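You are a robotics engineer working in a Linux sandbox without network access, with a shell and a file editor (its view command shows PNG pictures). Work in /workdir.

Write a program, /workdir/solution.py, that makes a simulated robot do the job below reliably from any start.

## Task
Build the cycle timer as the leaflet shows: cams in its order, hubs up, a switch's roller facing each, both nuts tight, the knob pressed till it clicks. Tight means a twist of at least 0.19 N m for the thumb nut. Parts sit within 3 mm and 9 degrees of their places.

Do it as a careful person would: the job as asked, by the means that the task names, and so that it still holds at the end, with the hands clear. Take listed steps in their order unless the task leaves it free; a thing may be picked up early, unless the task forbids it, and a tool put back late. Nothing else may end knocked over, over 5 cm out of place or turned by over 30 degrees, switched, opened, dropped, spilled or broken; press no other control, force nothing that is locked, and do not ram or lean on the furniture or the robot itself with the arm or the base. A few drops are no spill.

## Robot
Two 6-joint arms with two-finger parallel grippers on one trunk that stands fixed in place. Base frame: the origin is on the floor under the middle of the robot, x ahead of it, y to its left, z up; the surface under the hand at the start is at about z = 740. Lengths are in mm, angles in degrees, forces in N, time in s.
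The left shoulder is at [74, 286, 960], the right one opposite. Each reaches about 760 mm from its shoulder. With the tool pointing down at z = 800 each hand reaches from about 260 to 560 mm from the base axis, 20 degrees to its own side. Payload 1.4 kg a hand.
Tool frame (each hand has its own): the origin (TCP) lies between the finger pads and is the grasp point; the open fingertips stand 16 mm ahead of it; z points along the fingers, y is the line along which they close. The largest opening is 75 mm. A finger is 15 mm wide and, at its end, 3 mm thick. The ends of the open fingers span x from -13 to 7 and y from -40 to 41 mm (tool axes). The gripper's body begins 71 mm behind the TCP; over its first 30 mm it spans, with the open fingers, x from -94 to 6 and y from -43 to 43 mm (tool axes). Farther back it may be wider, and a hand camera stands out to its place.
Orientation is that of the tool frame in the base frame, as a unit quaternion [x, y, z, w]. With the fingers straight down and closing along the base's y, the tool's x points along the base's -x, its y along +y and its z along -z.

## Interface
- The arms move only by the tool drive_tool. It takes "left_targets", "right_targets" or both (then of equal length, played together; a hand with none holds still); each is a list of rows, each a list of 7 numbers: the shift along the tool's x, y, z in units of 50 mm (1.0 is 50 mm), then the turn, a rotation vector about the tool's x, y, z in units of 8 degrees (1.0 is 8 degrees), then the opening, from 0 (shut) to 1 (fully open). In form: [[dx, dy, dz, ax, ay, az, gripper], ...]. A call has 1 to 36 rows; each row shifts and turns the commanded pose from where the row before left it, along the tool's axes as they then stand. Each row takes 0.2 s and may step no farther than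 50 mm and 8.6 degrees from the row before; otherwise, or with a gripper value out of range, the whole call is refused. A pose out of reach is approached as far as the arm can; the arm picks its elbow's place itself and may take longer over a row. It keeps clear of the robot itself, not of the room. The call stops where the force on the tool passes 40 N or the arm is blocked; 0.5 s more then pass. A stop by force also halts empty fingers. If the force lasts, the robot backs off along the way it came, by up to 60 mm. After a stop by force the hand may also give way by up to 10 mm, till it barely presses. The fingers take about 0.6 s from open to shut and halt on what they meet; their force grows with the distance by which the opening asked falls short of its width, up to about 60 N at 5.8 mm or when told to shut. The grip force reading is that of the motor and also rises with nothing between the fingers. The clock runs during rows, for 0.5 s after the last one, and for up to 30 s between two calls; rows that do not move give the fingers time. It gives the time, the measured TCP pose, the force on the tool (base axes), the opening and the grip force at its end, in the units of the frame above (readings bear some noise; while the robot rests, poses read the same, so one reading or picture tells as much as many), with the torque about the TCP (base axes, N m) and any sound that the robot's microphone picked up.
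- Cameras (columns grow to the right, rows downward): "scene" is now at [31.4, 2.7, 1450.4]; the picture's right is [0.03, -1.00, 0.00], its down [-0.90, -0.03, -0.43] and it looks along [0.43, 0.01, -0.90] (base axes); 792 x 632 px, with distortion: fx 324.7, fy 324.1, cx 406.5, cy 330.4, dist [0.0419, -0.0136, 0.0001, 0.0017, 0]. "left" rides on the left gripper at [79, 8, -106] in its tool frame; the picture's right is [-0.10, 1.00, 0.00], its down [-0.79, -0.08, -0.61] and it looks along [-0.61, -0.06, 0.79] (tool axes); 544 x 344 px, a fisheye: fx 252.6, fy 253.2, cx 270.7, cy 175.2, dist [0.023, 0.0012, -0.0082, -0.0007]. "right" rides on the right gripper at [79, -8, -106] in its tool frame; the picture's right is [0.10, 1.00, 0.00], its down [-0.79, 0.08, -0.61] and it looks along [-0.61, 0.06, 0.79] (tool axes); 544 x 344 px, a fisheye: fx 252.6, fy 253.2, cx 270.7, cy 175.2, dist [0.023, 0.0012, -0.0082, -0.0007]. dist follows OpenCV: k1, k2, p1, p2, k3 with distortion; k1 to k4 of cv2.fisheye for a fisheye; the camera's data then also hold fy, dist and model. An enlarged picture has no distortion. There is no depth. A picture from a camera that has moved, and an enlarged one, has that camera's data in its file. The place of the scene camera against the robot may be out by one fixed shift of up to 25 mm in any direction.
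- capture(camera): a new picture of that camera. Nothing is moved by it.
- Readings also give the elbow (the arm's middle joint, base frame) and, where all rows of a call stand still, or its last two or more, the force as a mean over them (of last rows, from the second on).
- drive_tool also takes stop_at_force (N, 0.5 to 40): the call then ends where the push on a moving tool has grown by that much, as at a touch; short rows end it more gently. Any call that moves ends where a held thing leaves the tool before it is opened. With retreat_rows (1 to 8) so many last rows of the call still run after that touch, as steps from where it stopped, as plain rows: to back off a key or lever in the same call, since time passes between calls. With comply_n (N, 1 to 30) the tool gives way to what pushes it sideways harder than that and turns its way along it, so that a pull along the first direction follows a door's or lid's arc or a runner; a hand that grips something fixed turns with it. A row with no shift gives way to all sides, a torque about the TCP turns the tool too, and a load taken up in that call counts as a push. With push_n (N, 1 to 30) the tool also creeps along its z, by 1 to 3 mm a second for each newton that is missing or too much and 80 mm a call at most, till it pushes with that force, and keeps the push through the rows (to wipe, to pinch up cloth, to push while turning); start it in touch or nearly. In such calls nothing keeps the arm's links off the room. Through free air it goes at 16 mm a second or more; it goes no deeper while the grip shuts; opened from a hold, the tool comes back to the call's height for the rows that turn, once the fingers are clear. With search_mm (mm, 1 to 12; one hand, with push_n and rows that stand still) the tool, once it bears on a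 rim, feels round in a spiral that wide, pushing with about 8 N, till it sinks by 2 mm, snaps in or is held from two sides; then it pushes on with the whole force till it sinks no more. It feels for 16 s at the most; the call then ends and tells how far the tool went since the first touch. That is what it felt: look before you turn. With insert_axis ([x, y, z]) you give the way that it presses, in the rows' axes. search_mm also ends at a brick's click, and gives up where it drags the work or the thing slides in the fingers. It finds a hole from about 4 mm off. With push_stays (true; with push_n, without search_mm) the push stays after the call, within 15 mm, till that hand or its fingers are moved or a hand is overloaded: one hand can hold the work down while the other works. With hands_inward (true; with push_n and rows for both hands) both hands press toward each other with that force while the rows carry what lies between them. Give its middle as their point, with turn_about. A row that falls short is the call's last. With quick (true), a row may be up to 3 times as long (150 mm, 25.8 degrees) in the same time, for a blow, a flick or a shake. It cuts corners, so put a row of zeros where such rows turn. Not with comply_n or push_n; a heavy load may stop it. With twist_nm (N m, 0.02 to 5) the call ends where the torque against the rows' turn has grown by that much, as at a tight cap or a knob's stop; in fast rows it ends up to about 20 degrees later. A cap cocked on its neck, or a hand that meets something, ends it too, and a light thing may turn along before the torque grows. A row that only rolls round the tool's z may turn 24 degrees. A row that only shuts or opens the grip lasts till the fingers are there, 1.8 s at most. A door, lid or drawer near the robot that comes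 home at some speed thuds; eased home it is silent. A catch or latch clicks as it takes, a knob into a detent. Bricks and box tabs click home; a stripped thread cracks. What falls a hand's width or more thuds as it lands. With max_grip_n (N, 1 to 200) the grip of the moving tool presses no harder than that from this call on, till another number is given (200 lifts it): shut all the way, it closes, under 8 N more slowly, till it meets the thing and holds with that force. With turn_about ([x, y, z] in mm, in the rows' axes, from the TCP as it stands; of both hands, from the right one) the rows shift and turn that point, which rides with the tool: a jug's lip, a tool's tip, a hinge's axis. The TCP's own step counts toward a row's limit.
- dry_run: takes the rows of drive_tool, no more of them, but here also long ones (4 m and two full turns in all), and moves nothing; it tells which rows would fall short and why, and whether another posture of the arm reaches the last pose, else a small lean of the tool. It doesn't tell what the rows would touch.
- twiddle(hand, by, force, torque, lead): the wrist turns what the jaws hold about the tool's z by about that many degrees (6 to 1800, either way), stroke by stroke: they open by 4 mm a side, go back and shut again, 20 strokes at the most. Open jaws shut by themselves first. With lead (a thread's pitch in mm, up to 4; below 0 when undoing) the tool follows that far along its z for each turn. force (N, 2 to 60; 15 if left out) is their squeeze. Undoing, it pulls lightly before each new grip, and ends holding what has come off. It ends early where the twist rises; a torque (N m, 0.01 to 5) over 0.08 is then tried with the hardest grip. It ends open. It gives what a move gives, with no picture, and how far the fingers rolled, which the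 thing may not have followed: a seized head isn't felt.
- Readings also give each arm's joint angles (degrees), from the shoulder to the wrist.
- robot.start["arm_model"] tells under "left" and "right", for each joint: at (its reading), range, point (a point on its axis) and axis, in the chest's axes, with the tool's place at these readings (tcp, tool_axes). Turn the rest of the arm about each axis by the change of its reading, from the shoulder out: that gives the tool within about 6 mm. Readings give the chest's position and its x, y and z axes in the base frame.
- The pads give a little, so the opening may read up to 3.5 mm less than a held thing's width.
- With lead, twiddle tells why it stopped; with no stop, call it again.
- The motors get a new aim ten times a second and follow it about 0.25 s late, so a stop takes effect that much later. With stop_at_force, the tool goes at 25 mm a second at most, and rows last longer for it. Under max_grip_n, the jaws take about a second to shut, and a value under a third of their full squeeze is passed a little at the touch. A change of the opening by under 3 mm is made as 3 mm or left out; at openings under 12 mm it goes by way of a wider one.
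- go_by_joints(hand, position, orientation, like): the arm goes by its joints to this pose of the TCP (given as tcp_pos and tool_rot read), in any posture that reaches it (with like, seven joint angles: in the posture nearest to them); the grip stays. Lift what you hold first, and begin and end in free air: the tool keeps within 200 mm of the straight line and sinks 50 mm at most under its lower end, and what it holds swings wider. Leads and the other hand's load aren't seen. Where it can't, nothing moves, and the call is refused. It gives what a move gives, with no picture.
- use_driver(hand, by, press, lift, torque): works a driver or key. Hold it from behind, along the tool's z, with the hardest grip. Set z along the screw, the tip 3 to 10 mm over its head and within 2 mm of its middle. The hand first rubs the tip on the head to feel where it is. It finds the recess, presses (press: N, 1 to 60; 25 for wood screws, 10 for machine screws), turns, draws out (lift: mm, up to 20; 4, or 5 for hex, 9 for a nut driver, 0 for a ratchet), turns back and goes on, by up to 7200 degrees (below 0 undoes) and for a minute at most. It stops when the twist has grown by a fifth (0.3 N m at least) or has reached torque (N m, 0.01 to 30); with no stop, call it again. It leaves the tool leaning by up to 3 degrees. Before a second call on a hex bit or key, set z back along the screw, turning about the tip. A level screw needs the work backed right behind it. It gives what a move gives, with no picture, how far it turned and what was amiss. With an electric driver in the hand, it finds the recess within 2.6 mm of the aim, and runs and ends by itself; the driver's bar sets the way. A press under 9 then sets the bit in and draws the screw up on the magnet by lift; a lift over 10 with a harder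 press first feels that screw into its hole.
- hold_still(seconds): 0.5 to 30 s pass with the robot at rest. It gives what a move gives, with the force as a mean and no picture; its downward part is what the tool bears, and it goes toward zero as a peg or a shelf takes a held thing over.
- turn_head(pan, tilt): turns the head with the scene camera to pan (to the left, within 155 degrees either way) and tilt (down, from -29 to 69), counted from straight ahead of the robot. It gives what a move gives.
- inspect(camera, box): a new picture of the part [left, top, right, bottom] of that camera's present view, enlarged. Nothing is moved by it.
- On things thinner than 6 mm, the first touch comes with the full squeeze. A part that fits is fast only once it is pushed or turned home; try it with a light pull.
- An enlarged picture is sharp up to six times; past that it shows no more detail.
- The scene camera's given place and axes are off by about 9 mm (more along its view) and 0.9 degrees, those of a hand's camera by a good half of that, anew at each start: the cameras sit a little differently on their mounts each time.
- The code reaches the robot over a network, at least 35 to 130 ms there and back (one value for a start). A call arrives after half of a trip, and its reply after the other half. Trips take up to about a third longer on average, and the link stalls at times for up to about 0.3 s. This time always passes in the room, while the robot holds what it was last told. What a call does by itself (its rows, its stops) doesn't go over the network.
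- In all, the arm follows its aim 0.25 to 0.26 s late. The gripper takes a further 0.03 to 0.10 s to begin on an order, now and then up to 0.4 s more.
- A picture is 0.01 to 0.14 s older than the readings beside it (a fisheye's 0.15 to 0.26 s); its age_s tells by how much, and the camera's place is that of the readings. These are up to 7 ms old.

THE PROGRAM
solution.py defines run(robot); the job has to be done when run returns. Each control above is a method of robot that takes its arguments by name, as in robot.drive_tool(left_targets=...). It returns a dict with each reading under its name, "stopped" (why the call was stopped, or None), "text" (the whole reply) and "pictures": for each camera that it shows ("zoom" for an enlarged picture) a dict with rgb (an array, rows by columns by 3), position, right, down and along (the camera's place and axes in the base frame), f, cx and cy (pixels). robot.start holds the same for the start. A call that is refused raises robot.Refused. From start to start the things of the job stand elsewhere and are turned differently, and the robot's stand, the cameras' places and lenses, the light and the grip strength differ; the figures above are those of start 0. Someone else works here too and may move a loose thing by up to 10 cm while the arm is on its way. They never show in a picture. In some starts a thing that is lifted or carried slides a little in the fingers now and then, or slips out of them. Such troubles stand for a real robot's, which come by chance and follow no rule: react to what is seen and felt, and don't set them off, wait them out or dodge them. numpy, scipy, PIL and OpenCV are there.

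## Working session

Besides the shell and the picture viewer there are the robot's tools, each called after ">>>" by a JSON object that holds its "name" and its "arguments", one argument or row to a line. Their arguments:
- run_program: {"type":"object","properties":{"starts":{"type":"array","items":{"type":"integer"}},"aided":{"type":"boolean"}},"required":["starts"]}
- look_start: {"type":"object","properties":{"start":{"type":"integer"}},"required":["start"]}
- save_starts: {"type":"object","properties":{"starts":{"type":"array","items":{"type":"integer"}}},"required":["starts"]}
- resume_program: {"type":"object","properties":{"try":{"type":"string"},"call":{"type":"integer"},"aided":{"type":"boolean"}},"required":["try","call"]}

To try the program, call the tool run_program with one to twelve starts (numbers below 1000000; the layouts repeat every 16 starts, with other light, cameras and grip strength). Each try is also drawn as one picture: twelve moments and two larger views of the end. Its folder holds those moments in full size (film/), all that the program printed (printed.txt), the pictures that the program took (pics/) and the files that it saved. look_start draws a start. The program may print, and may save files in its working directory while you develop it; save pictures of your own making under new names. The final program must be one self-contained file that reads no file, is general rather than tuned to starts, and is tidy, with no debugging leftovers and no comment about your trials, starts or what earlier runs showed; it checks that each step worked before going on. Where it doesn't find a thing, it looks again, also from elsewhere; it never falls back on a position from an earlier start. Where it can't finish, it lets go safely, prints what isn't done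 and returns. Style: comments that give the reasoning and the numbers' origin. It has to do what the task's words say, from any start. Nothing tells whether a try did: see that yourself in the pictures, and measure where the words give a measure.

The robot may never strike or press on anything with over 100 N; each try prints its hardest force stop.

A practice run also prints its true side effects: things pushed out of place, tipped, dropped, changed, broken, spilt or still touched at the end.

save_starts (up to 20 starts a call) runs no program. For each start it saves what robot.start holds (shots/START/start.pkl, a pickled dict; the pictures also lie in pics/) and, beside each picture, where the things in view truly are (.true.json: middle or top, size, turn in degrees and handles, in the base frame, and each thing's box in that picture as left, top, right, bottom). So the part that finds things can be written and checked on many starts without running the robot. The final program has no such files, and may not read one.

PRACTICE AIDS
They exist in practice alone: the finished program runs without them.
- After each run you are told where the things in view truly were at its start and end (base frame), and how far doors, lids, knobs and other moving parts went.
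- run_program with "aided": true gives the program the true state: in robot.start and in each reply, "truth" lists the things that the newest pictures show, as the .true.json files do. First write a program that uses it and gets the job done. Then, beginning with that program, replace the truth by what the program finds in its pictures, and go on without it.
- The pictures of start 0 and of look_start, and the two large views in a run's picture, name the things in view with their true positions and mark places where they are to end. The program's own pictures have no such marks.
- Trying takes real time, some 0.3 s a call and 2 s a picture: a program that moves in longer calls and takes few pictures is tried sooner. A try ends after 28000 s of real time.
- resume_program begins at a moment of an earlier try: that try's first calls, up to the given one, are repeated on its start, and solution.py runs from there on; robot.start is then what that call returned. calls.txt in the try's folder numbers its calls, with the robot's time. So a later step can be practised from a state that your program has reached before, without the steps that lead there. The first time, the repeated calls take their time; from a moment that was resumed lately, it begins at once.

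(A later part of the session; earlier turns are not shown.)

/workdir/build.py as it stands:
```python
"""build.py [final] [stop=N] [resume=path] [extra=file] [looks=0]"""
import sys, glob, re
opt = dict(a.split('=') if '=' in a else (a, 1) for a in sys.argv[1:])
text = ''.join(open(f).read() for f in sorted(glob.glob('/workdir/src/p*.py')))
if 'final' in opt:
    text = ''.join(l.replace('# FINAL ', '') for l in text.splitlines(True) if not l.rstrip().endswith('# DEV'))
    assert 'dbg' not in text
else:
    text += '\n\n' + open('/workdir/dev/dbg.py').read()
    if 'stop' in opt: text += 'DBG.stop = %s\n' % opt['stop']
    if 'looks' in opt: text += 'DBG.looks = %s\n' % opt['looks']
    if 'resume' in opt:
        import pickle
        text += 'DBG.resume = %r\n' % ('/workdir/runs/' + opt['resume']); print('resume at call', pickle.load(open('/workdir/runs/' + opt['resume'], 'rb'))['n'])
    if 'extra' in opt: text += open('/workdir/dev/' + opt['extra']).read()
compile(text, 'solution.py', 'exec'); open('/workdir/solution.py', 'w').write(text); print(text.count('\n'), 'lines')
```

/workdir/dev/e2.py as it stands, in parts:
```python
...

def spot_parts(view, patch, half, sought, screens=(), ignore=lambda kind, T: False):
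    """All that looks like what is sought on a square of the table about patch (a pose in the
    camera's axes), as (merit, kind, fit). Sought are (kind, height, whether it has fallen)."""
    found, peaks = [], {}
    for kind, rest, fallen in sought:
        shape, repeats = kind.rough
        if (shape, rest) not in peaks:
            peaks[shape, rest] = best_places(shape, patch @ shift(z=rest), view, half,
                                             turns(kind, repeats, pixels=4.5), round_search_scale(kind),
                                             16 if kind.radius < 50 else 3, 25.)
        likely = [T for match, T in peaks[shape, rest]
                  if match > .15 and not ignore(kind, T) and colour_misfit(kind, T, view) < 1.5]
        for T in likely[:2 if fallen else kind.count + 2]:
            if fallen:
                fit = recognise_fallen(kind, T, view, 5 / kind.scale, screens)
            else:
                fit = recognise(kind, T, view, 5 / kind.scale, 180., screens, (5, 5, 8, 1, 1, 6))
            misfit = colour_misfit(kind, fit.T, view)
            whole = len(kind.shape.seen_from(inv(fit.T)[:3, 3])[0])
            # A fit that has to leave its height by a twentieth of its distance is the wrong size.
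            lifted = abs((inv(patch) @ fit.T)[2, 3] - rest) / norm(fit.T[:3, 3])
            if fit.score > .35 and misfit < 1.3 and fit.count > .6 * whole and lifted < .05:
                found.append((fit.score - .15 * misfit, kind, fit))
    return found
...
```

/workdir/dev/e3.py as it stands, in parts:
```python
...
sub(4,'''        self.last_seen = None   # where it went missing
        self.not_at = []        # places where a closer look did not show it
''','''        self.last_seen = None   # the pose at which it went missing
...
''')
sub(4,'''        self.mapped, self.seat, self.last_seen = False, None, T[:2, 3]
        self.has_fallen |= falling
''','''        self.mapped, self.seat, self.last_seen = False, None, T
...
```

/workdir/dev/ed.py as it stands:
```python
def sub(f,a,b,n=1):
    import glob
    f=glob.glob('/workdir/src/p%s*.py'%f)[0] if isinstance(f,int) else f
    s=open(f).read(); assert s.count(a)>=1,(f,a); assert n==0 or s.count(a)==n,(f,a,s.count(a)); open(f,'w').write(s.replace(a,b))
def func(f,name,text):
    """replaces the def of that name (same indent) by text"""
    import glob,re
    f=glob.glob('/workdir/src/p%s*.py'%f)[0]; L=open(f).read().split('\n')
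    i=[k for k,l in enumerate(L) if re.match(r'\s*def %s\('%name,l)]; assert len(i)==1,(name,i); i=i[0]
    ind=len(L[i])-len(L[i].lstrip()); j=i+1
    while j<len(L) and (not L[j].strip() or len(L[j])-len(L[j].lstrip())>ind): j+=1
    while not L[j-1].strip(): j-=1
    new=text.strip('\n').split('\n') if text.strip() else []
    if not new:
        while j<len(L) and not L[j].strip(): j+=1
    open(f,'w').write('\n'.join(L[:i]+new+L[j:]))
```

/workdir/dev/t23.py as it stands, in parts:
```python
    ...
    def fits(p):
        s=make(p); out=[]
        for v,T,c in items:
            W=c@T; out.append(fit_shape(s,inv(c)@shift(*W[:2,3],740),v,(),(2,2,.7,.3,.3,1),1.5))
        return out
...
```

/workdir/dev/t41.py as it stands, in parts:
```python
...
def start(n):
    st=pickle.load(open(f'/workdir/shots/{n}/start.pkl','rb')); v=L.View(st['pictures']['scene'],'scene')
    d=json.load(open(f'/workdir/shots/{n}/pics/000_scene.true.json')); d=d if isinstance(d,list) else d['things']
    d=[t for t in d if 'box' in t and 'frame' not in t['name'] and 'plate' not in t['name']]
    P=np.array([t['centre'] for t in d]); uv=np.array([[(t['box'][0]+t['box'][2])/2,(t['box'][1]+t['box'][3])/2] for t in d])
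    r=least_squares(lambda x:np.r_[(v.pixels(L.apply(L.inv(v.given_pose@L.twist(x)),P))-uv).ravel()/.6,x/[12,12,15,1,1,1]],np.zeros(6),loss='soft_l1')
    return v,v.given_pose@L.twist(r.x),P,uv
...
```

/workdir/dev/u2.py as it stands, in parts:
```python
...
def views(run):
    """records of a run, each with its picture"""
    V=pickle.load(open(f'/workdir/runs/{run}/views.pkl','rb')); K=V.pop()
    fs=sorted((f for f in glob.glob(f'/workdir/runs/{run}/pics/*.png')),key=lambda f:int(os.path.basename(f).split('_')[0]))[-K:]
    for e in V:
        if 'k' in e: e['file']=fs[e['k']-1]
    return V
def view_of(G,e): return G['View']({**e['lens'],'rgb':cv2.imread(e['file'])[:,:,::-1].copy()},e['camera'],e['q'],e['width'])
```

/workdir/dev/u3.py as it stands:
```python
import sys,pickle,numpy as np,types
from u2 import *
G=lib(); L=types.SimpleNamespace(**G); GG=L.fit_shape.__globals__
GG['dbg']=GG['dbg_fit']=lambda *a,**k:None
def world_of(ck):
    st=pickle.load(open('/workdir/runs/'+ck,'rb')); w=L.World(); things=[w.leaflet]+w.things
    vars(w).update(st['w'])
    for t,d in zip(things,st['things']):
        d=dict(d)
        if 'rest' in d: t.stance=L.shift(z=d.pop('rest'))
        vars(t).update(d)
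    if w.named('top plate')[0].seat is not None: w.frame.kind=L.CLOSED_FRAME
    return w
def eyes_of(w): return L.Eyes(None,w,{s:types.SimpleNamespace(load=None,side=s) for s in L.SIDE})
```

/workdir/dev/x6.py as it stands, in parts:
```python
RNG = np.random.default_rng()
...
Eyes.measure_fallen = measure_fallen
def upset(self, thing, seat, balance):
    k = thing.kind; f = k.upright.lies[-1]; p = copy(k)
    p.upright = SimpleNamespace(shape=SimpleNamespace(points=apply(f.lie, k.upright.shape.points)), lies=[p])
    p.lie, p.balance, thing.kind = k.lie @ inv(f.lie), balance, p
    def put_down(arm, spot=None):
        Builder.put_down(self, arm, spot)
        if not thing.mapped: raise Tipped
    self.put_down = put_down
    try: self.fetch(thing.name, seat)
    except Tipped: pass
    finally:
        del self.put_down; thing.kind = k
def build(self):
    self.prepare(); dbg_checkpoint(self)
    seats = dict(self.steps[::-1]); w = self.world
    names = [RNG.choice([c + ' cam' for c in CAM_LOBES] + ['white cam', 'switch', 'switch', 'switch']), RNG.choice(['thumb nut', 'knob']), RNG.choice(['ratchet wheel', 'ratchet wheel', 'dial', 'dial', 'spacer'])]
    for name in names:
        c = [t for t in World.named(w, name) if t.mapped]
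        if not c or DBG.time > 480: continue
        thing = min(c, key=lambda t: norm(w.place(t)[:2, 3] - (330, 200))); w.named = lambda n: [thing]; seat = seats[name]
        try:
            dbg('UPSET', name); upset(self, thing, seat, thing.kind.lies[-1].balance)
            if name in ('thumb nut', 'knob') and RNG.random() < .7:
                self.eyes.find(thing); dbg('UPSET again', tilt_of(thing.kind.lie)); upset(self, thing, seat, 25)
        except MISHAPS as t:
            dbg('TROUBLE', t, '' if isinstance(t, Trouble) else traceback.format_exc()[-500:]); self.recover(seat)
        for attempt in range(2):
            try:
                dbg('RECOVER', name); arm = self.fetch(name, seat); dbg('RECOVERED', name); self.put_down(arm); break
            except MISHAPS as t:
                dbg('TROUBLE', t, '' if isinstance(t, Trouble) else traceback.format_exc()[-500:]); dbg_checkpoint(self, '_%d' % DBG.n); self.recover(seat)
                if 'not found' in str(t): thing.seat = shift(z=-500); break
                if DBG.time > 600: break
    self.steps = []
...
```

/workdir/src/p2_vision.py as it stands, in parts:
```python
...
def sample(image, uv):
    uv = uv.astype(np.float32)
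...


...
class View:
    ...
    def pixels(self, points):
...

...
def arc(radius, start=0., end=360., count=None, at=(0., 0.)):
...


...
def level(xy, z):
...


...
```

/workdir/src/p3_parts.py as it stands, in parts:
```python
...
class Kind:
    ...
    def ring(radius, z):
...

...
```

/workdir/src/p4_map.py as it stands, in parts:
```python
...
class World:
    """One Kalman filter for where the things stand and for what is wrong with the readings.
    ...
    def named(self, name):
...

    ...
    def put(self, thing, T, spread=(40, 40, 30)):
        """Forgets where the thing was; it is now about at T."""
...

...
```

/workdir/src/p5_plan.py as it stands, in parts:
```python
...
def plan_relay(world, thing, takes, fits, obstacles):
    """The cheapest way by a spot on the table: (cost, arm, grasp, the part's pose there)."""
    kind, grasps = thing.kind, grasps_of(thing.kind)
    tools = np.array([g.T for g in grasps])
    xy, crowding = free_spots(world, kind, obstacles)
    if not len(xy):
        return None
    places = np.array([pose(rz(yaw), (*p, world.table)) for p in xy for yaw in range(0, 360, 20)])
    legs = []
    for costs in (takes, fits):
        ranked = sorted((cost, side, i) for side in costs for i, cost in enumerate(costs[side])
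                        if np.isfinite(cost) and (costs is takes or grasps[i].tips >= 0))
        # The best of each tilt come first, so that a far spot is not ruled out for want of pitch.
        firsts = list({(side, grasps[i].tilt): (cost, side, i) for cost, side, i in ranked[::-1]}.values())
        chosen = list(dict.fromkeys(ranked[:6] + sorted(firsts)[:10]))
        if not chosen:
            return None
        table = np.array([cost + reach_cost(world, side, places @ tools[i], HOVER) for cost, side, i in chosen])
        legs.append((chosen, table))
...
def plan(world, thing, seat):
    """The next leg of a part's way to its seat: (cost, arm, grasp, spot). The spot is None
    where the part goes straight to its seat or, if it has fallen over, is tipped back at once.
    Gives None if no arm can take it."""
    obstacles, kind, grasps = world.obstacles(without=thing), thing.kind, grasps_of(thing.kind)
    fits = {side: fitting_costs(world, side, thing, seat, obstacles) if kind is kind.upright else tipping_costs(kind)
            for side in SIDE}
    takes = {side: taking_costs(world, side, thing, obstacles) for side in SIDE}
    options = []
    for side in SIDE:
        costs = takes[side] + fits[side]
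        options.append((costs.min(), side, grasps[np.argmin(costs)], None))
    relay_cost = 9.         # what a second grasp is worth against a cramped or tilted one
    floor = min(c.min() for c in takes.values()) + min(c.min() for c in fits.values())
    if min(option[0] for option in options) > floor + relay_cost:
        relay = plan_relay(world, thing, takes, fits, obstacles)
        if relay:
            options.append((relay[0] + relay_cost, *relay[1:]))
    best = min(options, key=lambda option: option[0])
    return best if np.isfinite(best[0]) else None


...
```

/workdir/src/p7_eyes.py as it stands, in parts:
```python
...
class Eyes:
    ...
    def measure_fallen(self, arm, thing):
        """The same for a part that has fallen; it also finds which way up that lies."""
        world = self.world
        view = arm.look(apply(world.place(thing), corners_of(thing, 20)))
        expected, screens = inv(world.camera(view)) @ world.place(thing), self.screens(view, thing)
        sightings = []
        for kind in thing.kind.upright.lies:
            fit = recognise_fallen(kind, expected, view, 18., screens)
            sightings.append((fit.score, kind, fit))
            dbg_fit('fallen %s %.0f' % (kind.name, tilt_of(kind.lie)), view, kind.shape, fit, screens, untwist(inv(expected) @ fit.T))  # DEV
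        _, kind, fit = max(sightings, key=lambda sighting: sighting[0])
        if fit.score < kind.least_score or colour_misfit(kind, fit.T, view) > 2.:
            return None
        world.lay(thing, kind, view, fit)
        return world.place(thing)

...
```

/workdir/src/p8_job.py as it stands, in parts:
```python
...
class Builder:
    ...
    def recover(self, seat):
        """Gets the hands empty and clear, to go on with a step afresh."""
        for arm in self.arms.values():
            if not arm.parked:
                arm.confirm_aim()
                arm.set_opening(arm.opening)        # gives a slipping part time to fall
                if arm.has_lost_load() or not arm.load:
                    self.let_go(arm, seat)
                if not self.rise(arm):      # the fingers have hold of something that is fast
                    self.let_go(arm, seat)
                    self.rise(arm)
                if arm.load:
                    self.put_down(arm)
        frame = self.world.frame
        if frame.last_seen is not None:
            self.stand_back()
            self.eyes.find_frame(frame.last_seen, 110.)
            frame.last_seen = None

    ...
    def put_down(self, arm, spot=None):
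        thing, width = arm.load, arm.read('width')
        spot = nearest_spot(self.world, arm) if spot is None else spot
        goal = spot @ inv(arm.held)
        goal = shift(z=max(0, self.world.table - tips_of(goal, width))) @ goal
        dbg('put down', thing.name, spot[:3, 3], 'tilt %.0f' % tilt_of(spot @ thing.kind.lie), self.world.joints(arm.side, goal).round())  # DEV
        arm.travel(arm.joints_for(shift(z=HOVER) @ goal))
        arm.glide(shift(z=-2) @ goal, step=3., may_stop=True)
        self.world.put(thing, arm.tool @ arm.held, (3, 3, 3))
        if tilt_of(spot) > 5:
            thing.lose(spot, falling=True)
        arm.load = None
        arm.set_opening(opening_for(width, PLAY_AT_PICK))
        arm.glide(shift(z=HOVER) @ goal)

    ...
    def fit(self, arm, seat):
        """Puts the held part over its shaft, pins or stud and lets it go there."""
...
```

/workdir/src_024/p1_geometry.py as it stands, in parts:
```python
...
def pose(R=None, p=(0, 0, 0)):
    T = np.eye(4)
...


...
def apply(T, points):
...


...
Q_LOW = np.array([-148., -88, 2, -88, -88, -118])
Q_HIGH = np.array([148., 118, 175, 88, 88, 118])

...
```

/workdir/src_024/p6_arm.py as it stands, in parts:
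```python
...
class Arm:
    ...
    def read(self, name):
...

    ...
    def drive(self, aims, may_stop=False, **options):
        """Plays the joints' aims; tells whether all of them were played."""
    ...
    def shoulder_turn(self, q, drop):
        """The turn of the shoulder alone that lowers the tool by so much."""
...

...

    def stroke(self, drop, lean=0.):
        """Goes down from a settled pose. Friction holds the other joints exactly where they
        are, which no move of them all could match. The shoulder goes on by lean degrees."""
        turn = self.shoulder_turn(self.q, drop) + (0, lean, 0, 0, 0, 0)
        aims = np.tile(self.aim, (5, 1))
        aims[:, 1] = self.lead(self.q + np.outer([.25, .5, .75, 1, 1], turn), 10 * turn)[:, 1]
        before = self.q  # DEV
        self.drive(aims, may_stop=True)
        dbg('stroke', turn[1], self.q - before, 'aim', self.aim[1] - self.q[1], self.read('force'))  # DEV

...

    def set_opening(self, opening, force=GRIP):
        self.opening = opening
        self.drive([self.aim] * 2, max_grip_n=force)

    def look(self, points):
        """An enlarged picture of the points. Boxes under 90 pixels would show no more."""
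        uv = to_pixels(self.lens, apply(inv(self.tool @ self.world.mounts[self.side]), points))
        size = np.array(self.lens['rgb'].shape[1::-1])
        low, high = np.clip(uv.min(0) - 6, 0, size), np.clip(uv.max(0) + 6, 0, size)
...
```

View /workdir/pics/a.png

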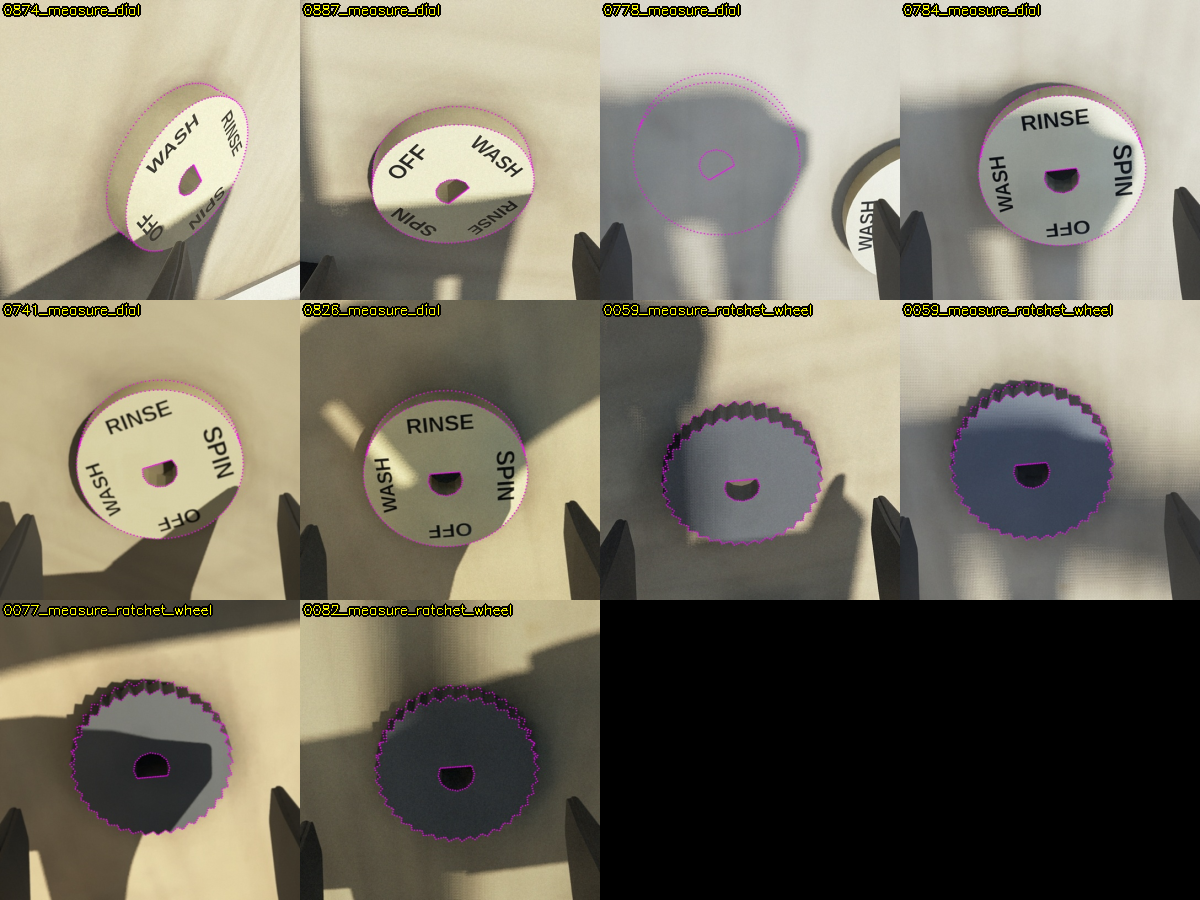

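```bash
cd /workdir/dev; cat > /tmp/e.py <<'E'
from ed import *
sub(1, "Q_HIGH = np.array([148., 118, 175, 88, 88, 118])", "Q_HIGH = np.array([148., 118, 162, 88, 88, 118])     # a tighter elbow meets the robot's body")
sub(5, """    legs = []
    for costs in (takes, fits):
""", """    legs = []
    for costs in (takes, {side: fits[side] + [g.cost for g in grasps] for side in fits}):
""")
sub(5, """    relay_cost = 9.         # what a second grasp is worth against a cramped or tilted one
""", """    # What a second grasp is worth against a cramped or tilted one; a third is worth less.
    relay_cost = 9. * (1 + thing.relays)
""")
sub(4, """        self.not_at = []        # places""", """        self.relays = 0         # how often it has been set down since it was last lost
        self.not_at = []        # places""")
sub(4, """        self.mapped, self.seat, self.last_seen = False, None, T
""", """        self.mapped, self.seat, self.last_seen, self.relays = False, None, T, 0
""")
sub(8, """        self.world.put(thing, arm.tool @ arm.held, (3, 3, 3))
""", """        self.world.put(thing, arm.tool @ arm.held, (3, 3, 3))
        thing.relays += 1
""")
sub(6, """    def stroke(self, drop, lean=0.):
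        \"\"\"Goes down from a settled pose. Friction holds the other joints exactly where they
        are, which no move of them all could match. The shoulder goes on by lean degrees.\"\"\"
        turn = self.shoulder_turn(self.q, drop) + (0, lean, 0, 0, 0, 0)
""", """    def stroke(self, drop, lean=0.):
        \"\"\"Goes down from a settled pose. Friction holds the other joints exactly where they
        are, which no move of them all could match. The shoulder goes on by lean degrees, or
        less within a reach of 350 mm, where a degree (6 mm there) presses harder.\"\"\"
        turn = self.shoulder_turn(self.q, drop) + lean * np.minimum(self.shoulder_turn(self.q, 6.), 1)
""")
func(6, 'set_opening', '''
    def set_opening(self, opening, force=GRIP):
        """Fingertips that bear on the table can jar on it as they start. The stop that this
        brings takes the load off them, so that they then go through."""
        self.opening = opening
        if not self.drive([self.aim] * 2, may_stop=True, max_grip_n=force):
            self.drive([self.aim] * 2, max_grip_n=force)
''')
sub(3, '''def spot_parts(''', '''def shows_print(T, view):
    """Whether the top of a dial at T bears its words: thin dark strokes on a ring."""
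    grey = sample(view.rgb, view.pixels(apply(T, level(arc(18.5, count=400), 8)))[None]).mean(2)
    return np.mean(grey < .75 * cv2.morphologyEx(grey, cv2.MORPH_CLOSE, np.ones((1, 11)))) > .05


def spot_parts(''')
sub(7, """            sightings.append((fit.score, kind, fit))
""", """            belied = kind.name == 'dial' and shows_print(fit.T, view) != (kind is kind.upright)
            sightings.append((fit.score - .3 * belied, kind, fit))
""")
E
python3 /tmp/e.py 2>&1 || PYTHONPATH=. python3 /tmp/e.py; cat u2.py; cat x5.py
```

```text
Traceback (most recent call last):
  File "/tmp/e.py", line 1, in <module>
    from ed import *
ModuleNotFoundError: No module named 'ed'
from util import load,pic,montage,pickle,np,cv2,glob,os
import time,sys
def lib(*names):
    ns={}; fs=sorted(glob.glob('/workdir/src/p*.py'))
    for f in fs:
        if not names or os.path.basename(f)[:2] in names: exec(compile(open(f).read(),f,'exec'),ns)
    np.set_printoptions(precision=2,suppress=True,linewidth=170)
    return {k:v for k,v in ns.items() if not k.startswith('__')}
def overlay(G,view,shape,T,screens=(),im=None,col=(255,0,255),scale=1):
    im=cv2.resize(view.rgb,None,fx=scale,fy=scale,interpolation=cv2.INTER_CUBIC) if im is None else im
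    P=G['visible_edges'](shape,T,view,screens)[0]; uv=(view.pixels(G['apply'](T,P))+.5)*scale-.5
    for u,v in uv: cv2.circle(im,(int(u*16),int(v*16)),10,col,-1,cv2.LINE_AA,4)
    return im
SURVEYS=[('007' if s<24 else '008')+'_start%d'%s for s in range(16,32)]
NAME={'timer frame':'frame','cycle dial':'dial','switch spacer':'spacer','micro switch':'switch'}
def views(run):
    """records of a run, each with its picture"""
    V=pickle.load(open(f'/workdir/runs/{run}/views.pkl','rb')); K=V.pop()
    fs=sorted((f for f in glob.glob(f'/workdir/runs/{run}/pics/*.png')),key=lambda f:int(os.path.basename(f).split('_')[0]))[-K:]
    for e in V:
        if 'k' in e: e['file']=fs[e['k']-1]
    return V
def view_of(G,e): return G['View']({**e['lens'],'rgb':cv2.imread(e['file'])[:,:,::-1].copy()},e['camera'],e['q'],e['width'])
RNG = np.random.default_rng()
def truth_of(self, name):
    r = self.link.call('capture', camera='scene')
    key = {'dial': 'cycle dial', 'spacer': 'switch spacer', 'switch': 'micro switch'}.get(name, name)
    return [(t['centre'], t['yaw'], t['tilt']) for t in r.get('truth', []) if t['name'] == key]
def drop_on_way(self, arm, seat):
    thing = arm.load
    target, short = self.choose_turn(arm, seat); thing.target = target
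    q = arm.joints_for(self.world.place(self.world.frame) @ shift(z=seat.entry - seat.pose[2, 3] + 22) @ target @ inv(arm.held))
    arm.confirm_aim()
    stops = route(self.world, arm.side, arm.q, q, arm.points())
    rows = [row for a in stops[1:] + [q, q, q] for row in arm.rows_to(a)]
    k = int(RNG.uniform(.35, 1) * (len(rows) - 4))
    for row in rows[k:]: row[6] = (arm.read('width') + 6) / 75
    rows = rows[:k + 4]
    for i in range(0, len(rows), 36): self.link.call('drive_tool', **{arm.side + '_targets': rows[i:i + 36]})
    arm.opening = arm.read('width'); arm.aim = arm.q
    thing.target = None
    self.let_go(arm, seat); self.recover(seat)
    at = thing.last_seen
    self.eyes.scan(at)
    view = arm.look(np.r_[at, 740] + level(arc(150, count=12), 0))
    dbg_fit('dropped ' + thing.name, view, thing.kind.shape, SimpleNamespace(T=inv(self.world.camera(view)) @ self.world.place(thing), score=0., count=0), (), k, len(rows), at, 'mapped', thing.mapped)
    dbg_checkpoint(self, '_%d' % DBG.n)
    arm.park()
    dbg('TRUTH', thing.name, [t for t in truth_of(self, thing.name) if norm(np.array(t[0][:2]) - at) < 200])
    if not thing.mapped: self.eyes.survey()
    return thing
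def build(self):
    self.prepare(); dbg_checkpoint(self)
    seats = dict(self.steps[::-1])
    for name in ['top plate'] * 3 + list(RNG.permutation(['switch', 'red cam', 'thumb nut', 'knob'])[:3]):
        if all(not t.mapped for t in self.world.named(name)): continue
        try:
            thing = drop_on_way(self, self.fetch(name, seats[name]), seats[name])
            if not thing.mapped: thing.last_seen = None
        except MISHAPS as t:
            dbg('TROUBLE', t, traceback.format_exc()[-300:]); self.recover(seats[name])
    self.steps = []
Builder.build = build
```

```bash
cd /workdir/dev; cat > t52.py <<'E'
from u3 import *
for run in sorted(glob.glob('/workdir/runs/024*')):
    for e in views(os.path.basename(run)):
        if e['name'] in ('measure dial','measure ratchet wheel') and e['score']>.4:
            v=view_of(G,e); T=e['T']
            grey = L.sample(v.rgb, v.pixels(L.apply(T, L.level(L.arc(18.5, count=400), 8)))[None]).mean(2)
            print(run[-2:], e['name'], np.mean(grey < .75 * cv2.morphologyEx(grey, cv2.MORPH_CLOSE, np.ones((1, 11)))))
E
python3 t52.py | sort -k2,3 | awk '{printf "%s:%s:%s ", $1,$3,$NF}'; echo
python3 - <<'E'
s=open('/workdir/dev/x6.py').read()
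s=s.replace("w.named = lambda n: [thing]; seat","ONLY[:] = [thing]; seat").replace("c = [t for t in World.named(w, name) if t.mapped]","ONLY[:] = []; c = [t for t in w.named(name) if t.mapped]")
s=s.replace("def upset(","ONLY = []\n_named = World.named\nWorld.named = lambda w, n: [t for t in ONLY if t.name == n] or _named(w, n)\ndef upset(")
s=s.replace("DBG.time > 480","DBG.time > 560").replace("DBG.time > 600","DBG.time > 700")
s=s.replace("for name in names:","for name in RNG.permutation(names):")
open('/workdir/dev/x6.py','w').write(s)
E
cd ..; python3 build.py extra=x6.py
```

```text
48:dial:0.2175 48:dial:0.2525 50:dial:0.2275 50:dial:0.23 53:dial:0.2375 54:dial:0.235 55:dial:0.2425 56:dial:0.2325 57:dial:0.245 58:dial:0.24 61:dial:0.225 62:dial:0.2325 48:ratchet:0.0 50:ratchet:0.0 51:ratchet:0.0 53:ratchet:0.0 54:ratchet:0.0125 55:ratchet:0.0 56:ratchet:0.0 57:ratchet:0.0 58:ratchet:0.0 61:ratchet:0.0 61:ratchet:0.0 62:ratchet:0.0 63:ratchet:0.0 63:ratchet:0.0025 
2744 lines
```

```bash
cd /workdir/dev; python3 - <<'E'
from ed import *
sub(3, '''"""Whether the top of a dial at T bears its words: thin dark strokes on a ring."""''', '''"""Whether the top of a dial at T bears its words, whose strokes darken a quarter of a ring."""''')
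sub(3, "np.ones((1, 11)))) > .05", "np.ones((1, 11)))) > .1")
E
cd ..; python3 build.py extra=x6.py
```

```text
2744 lines
```

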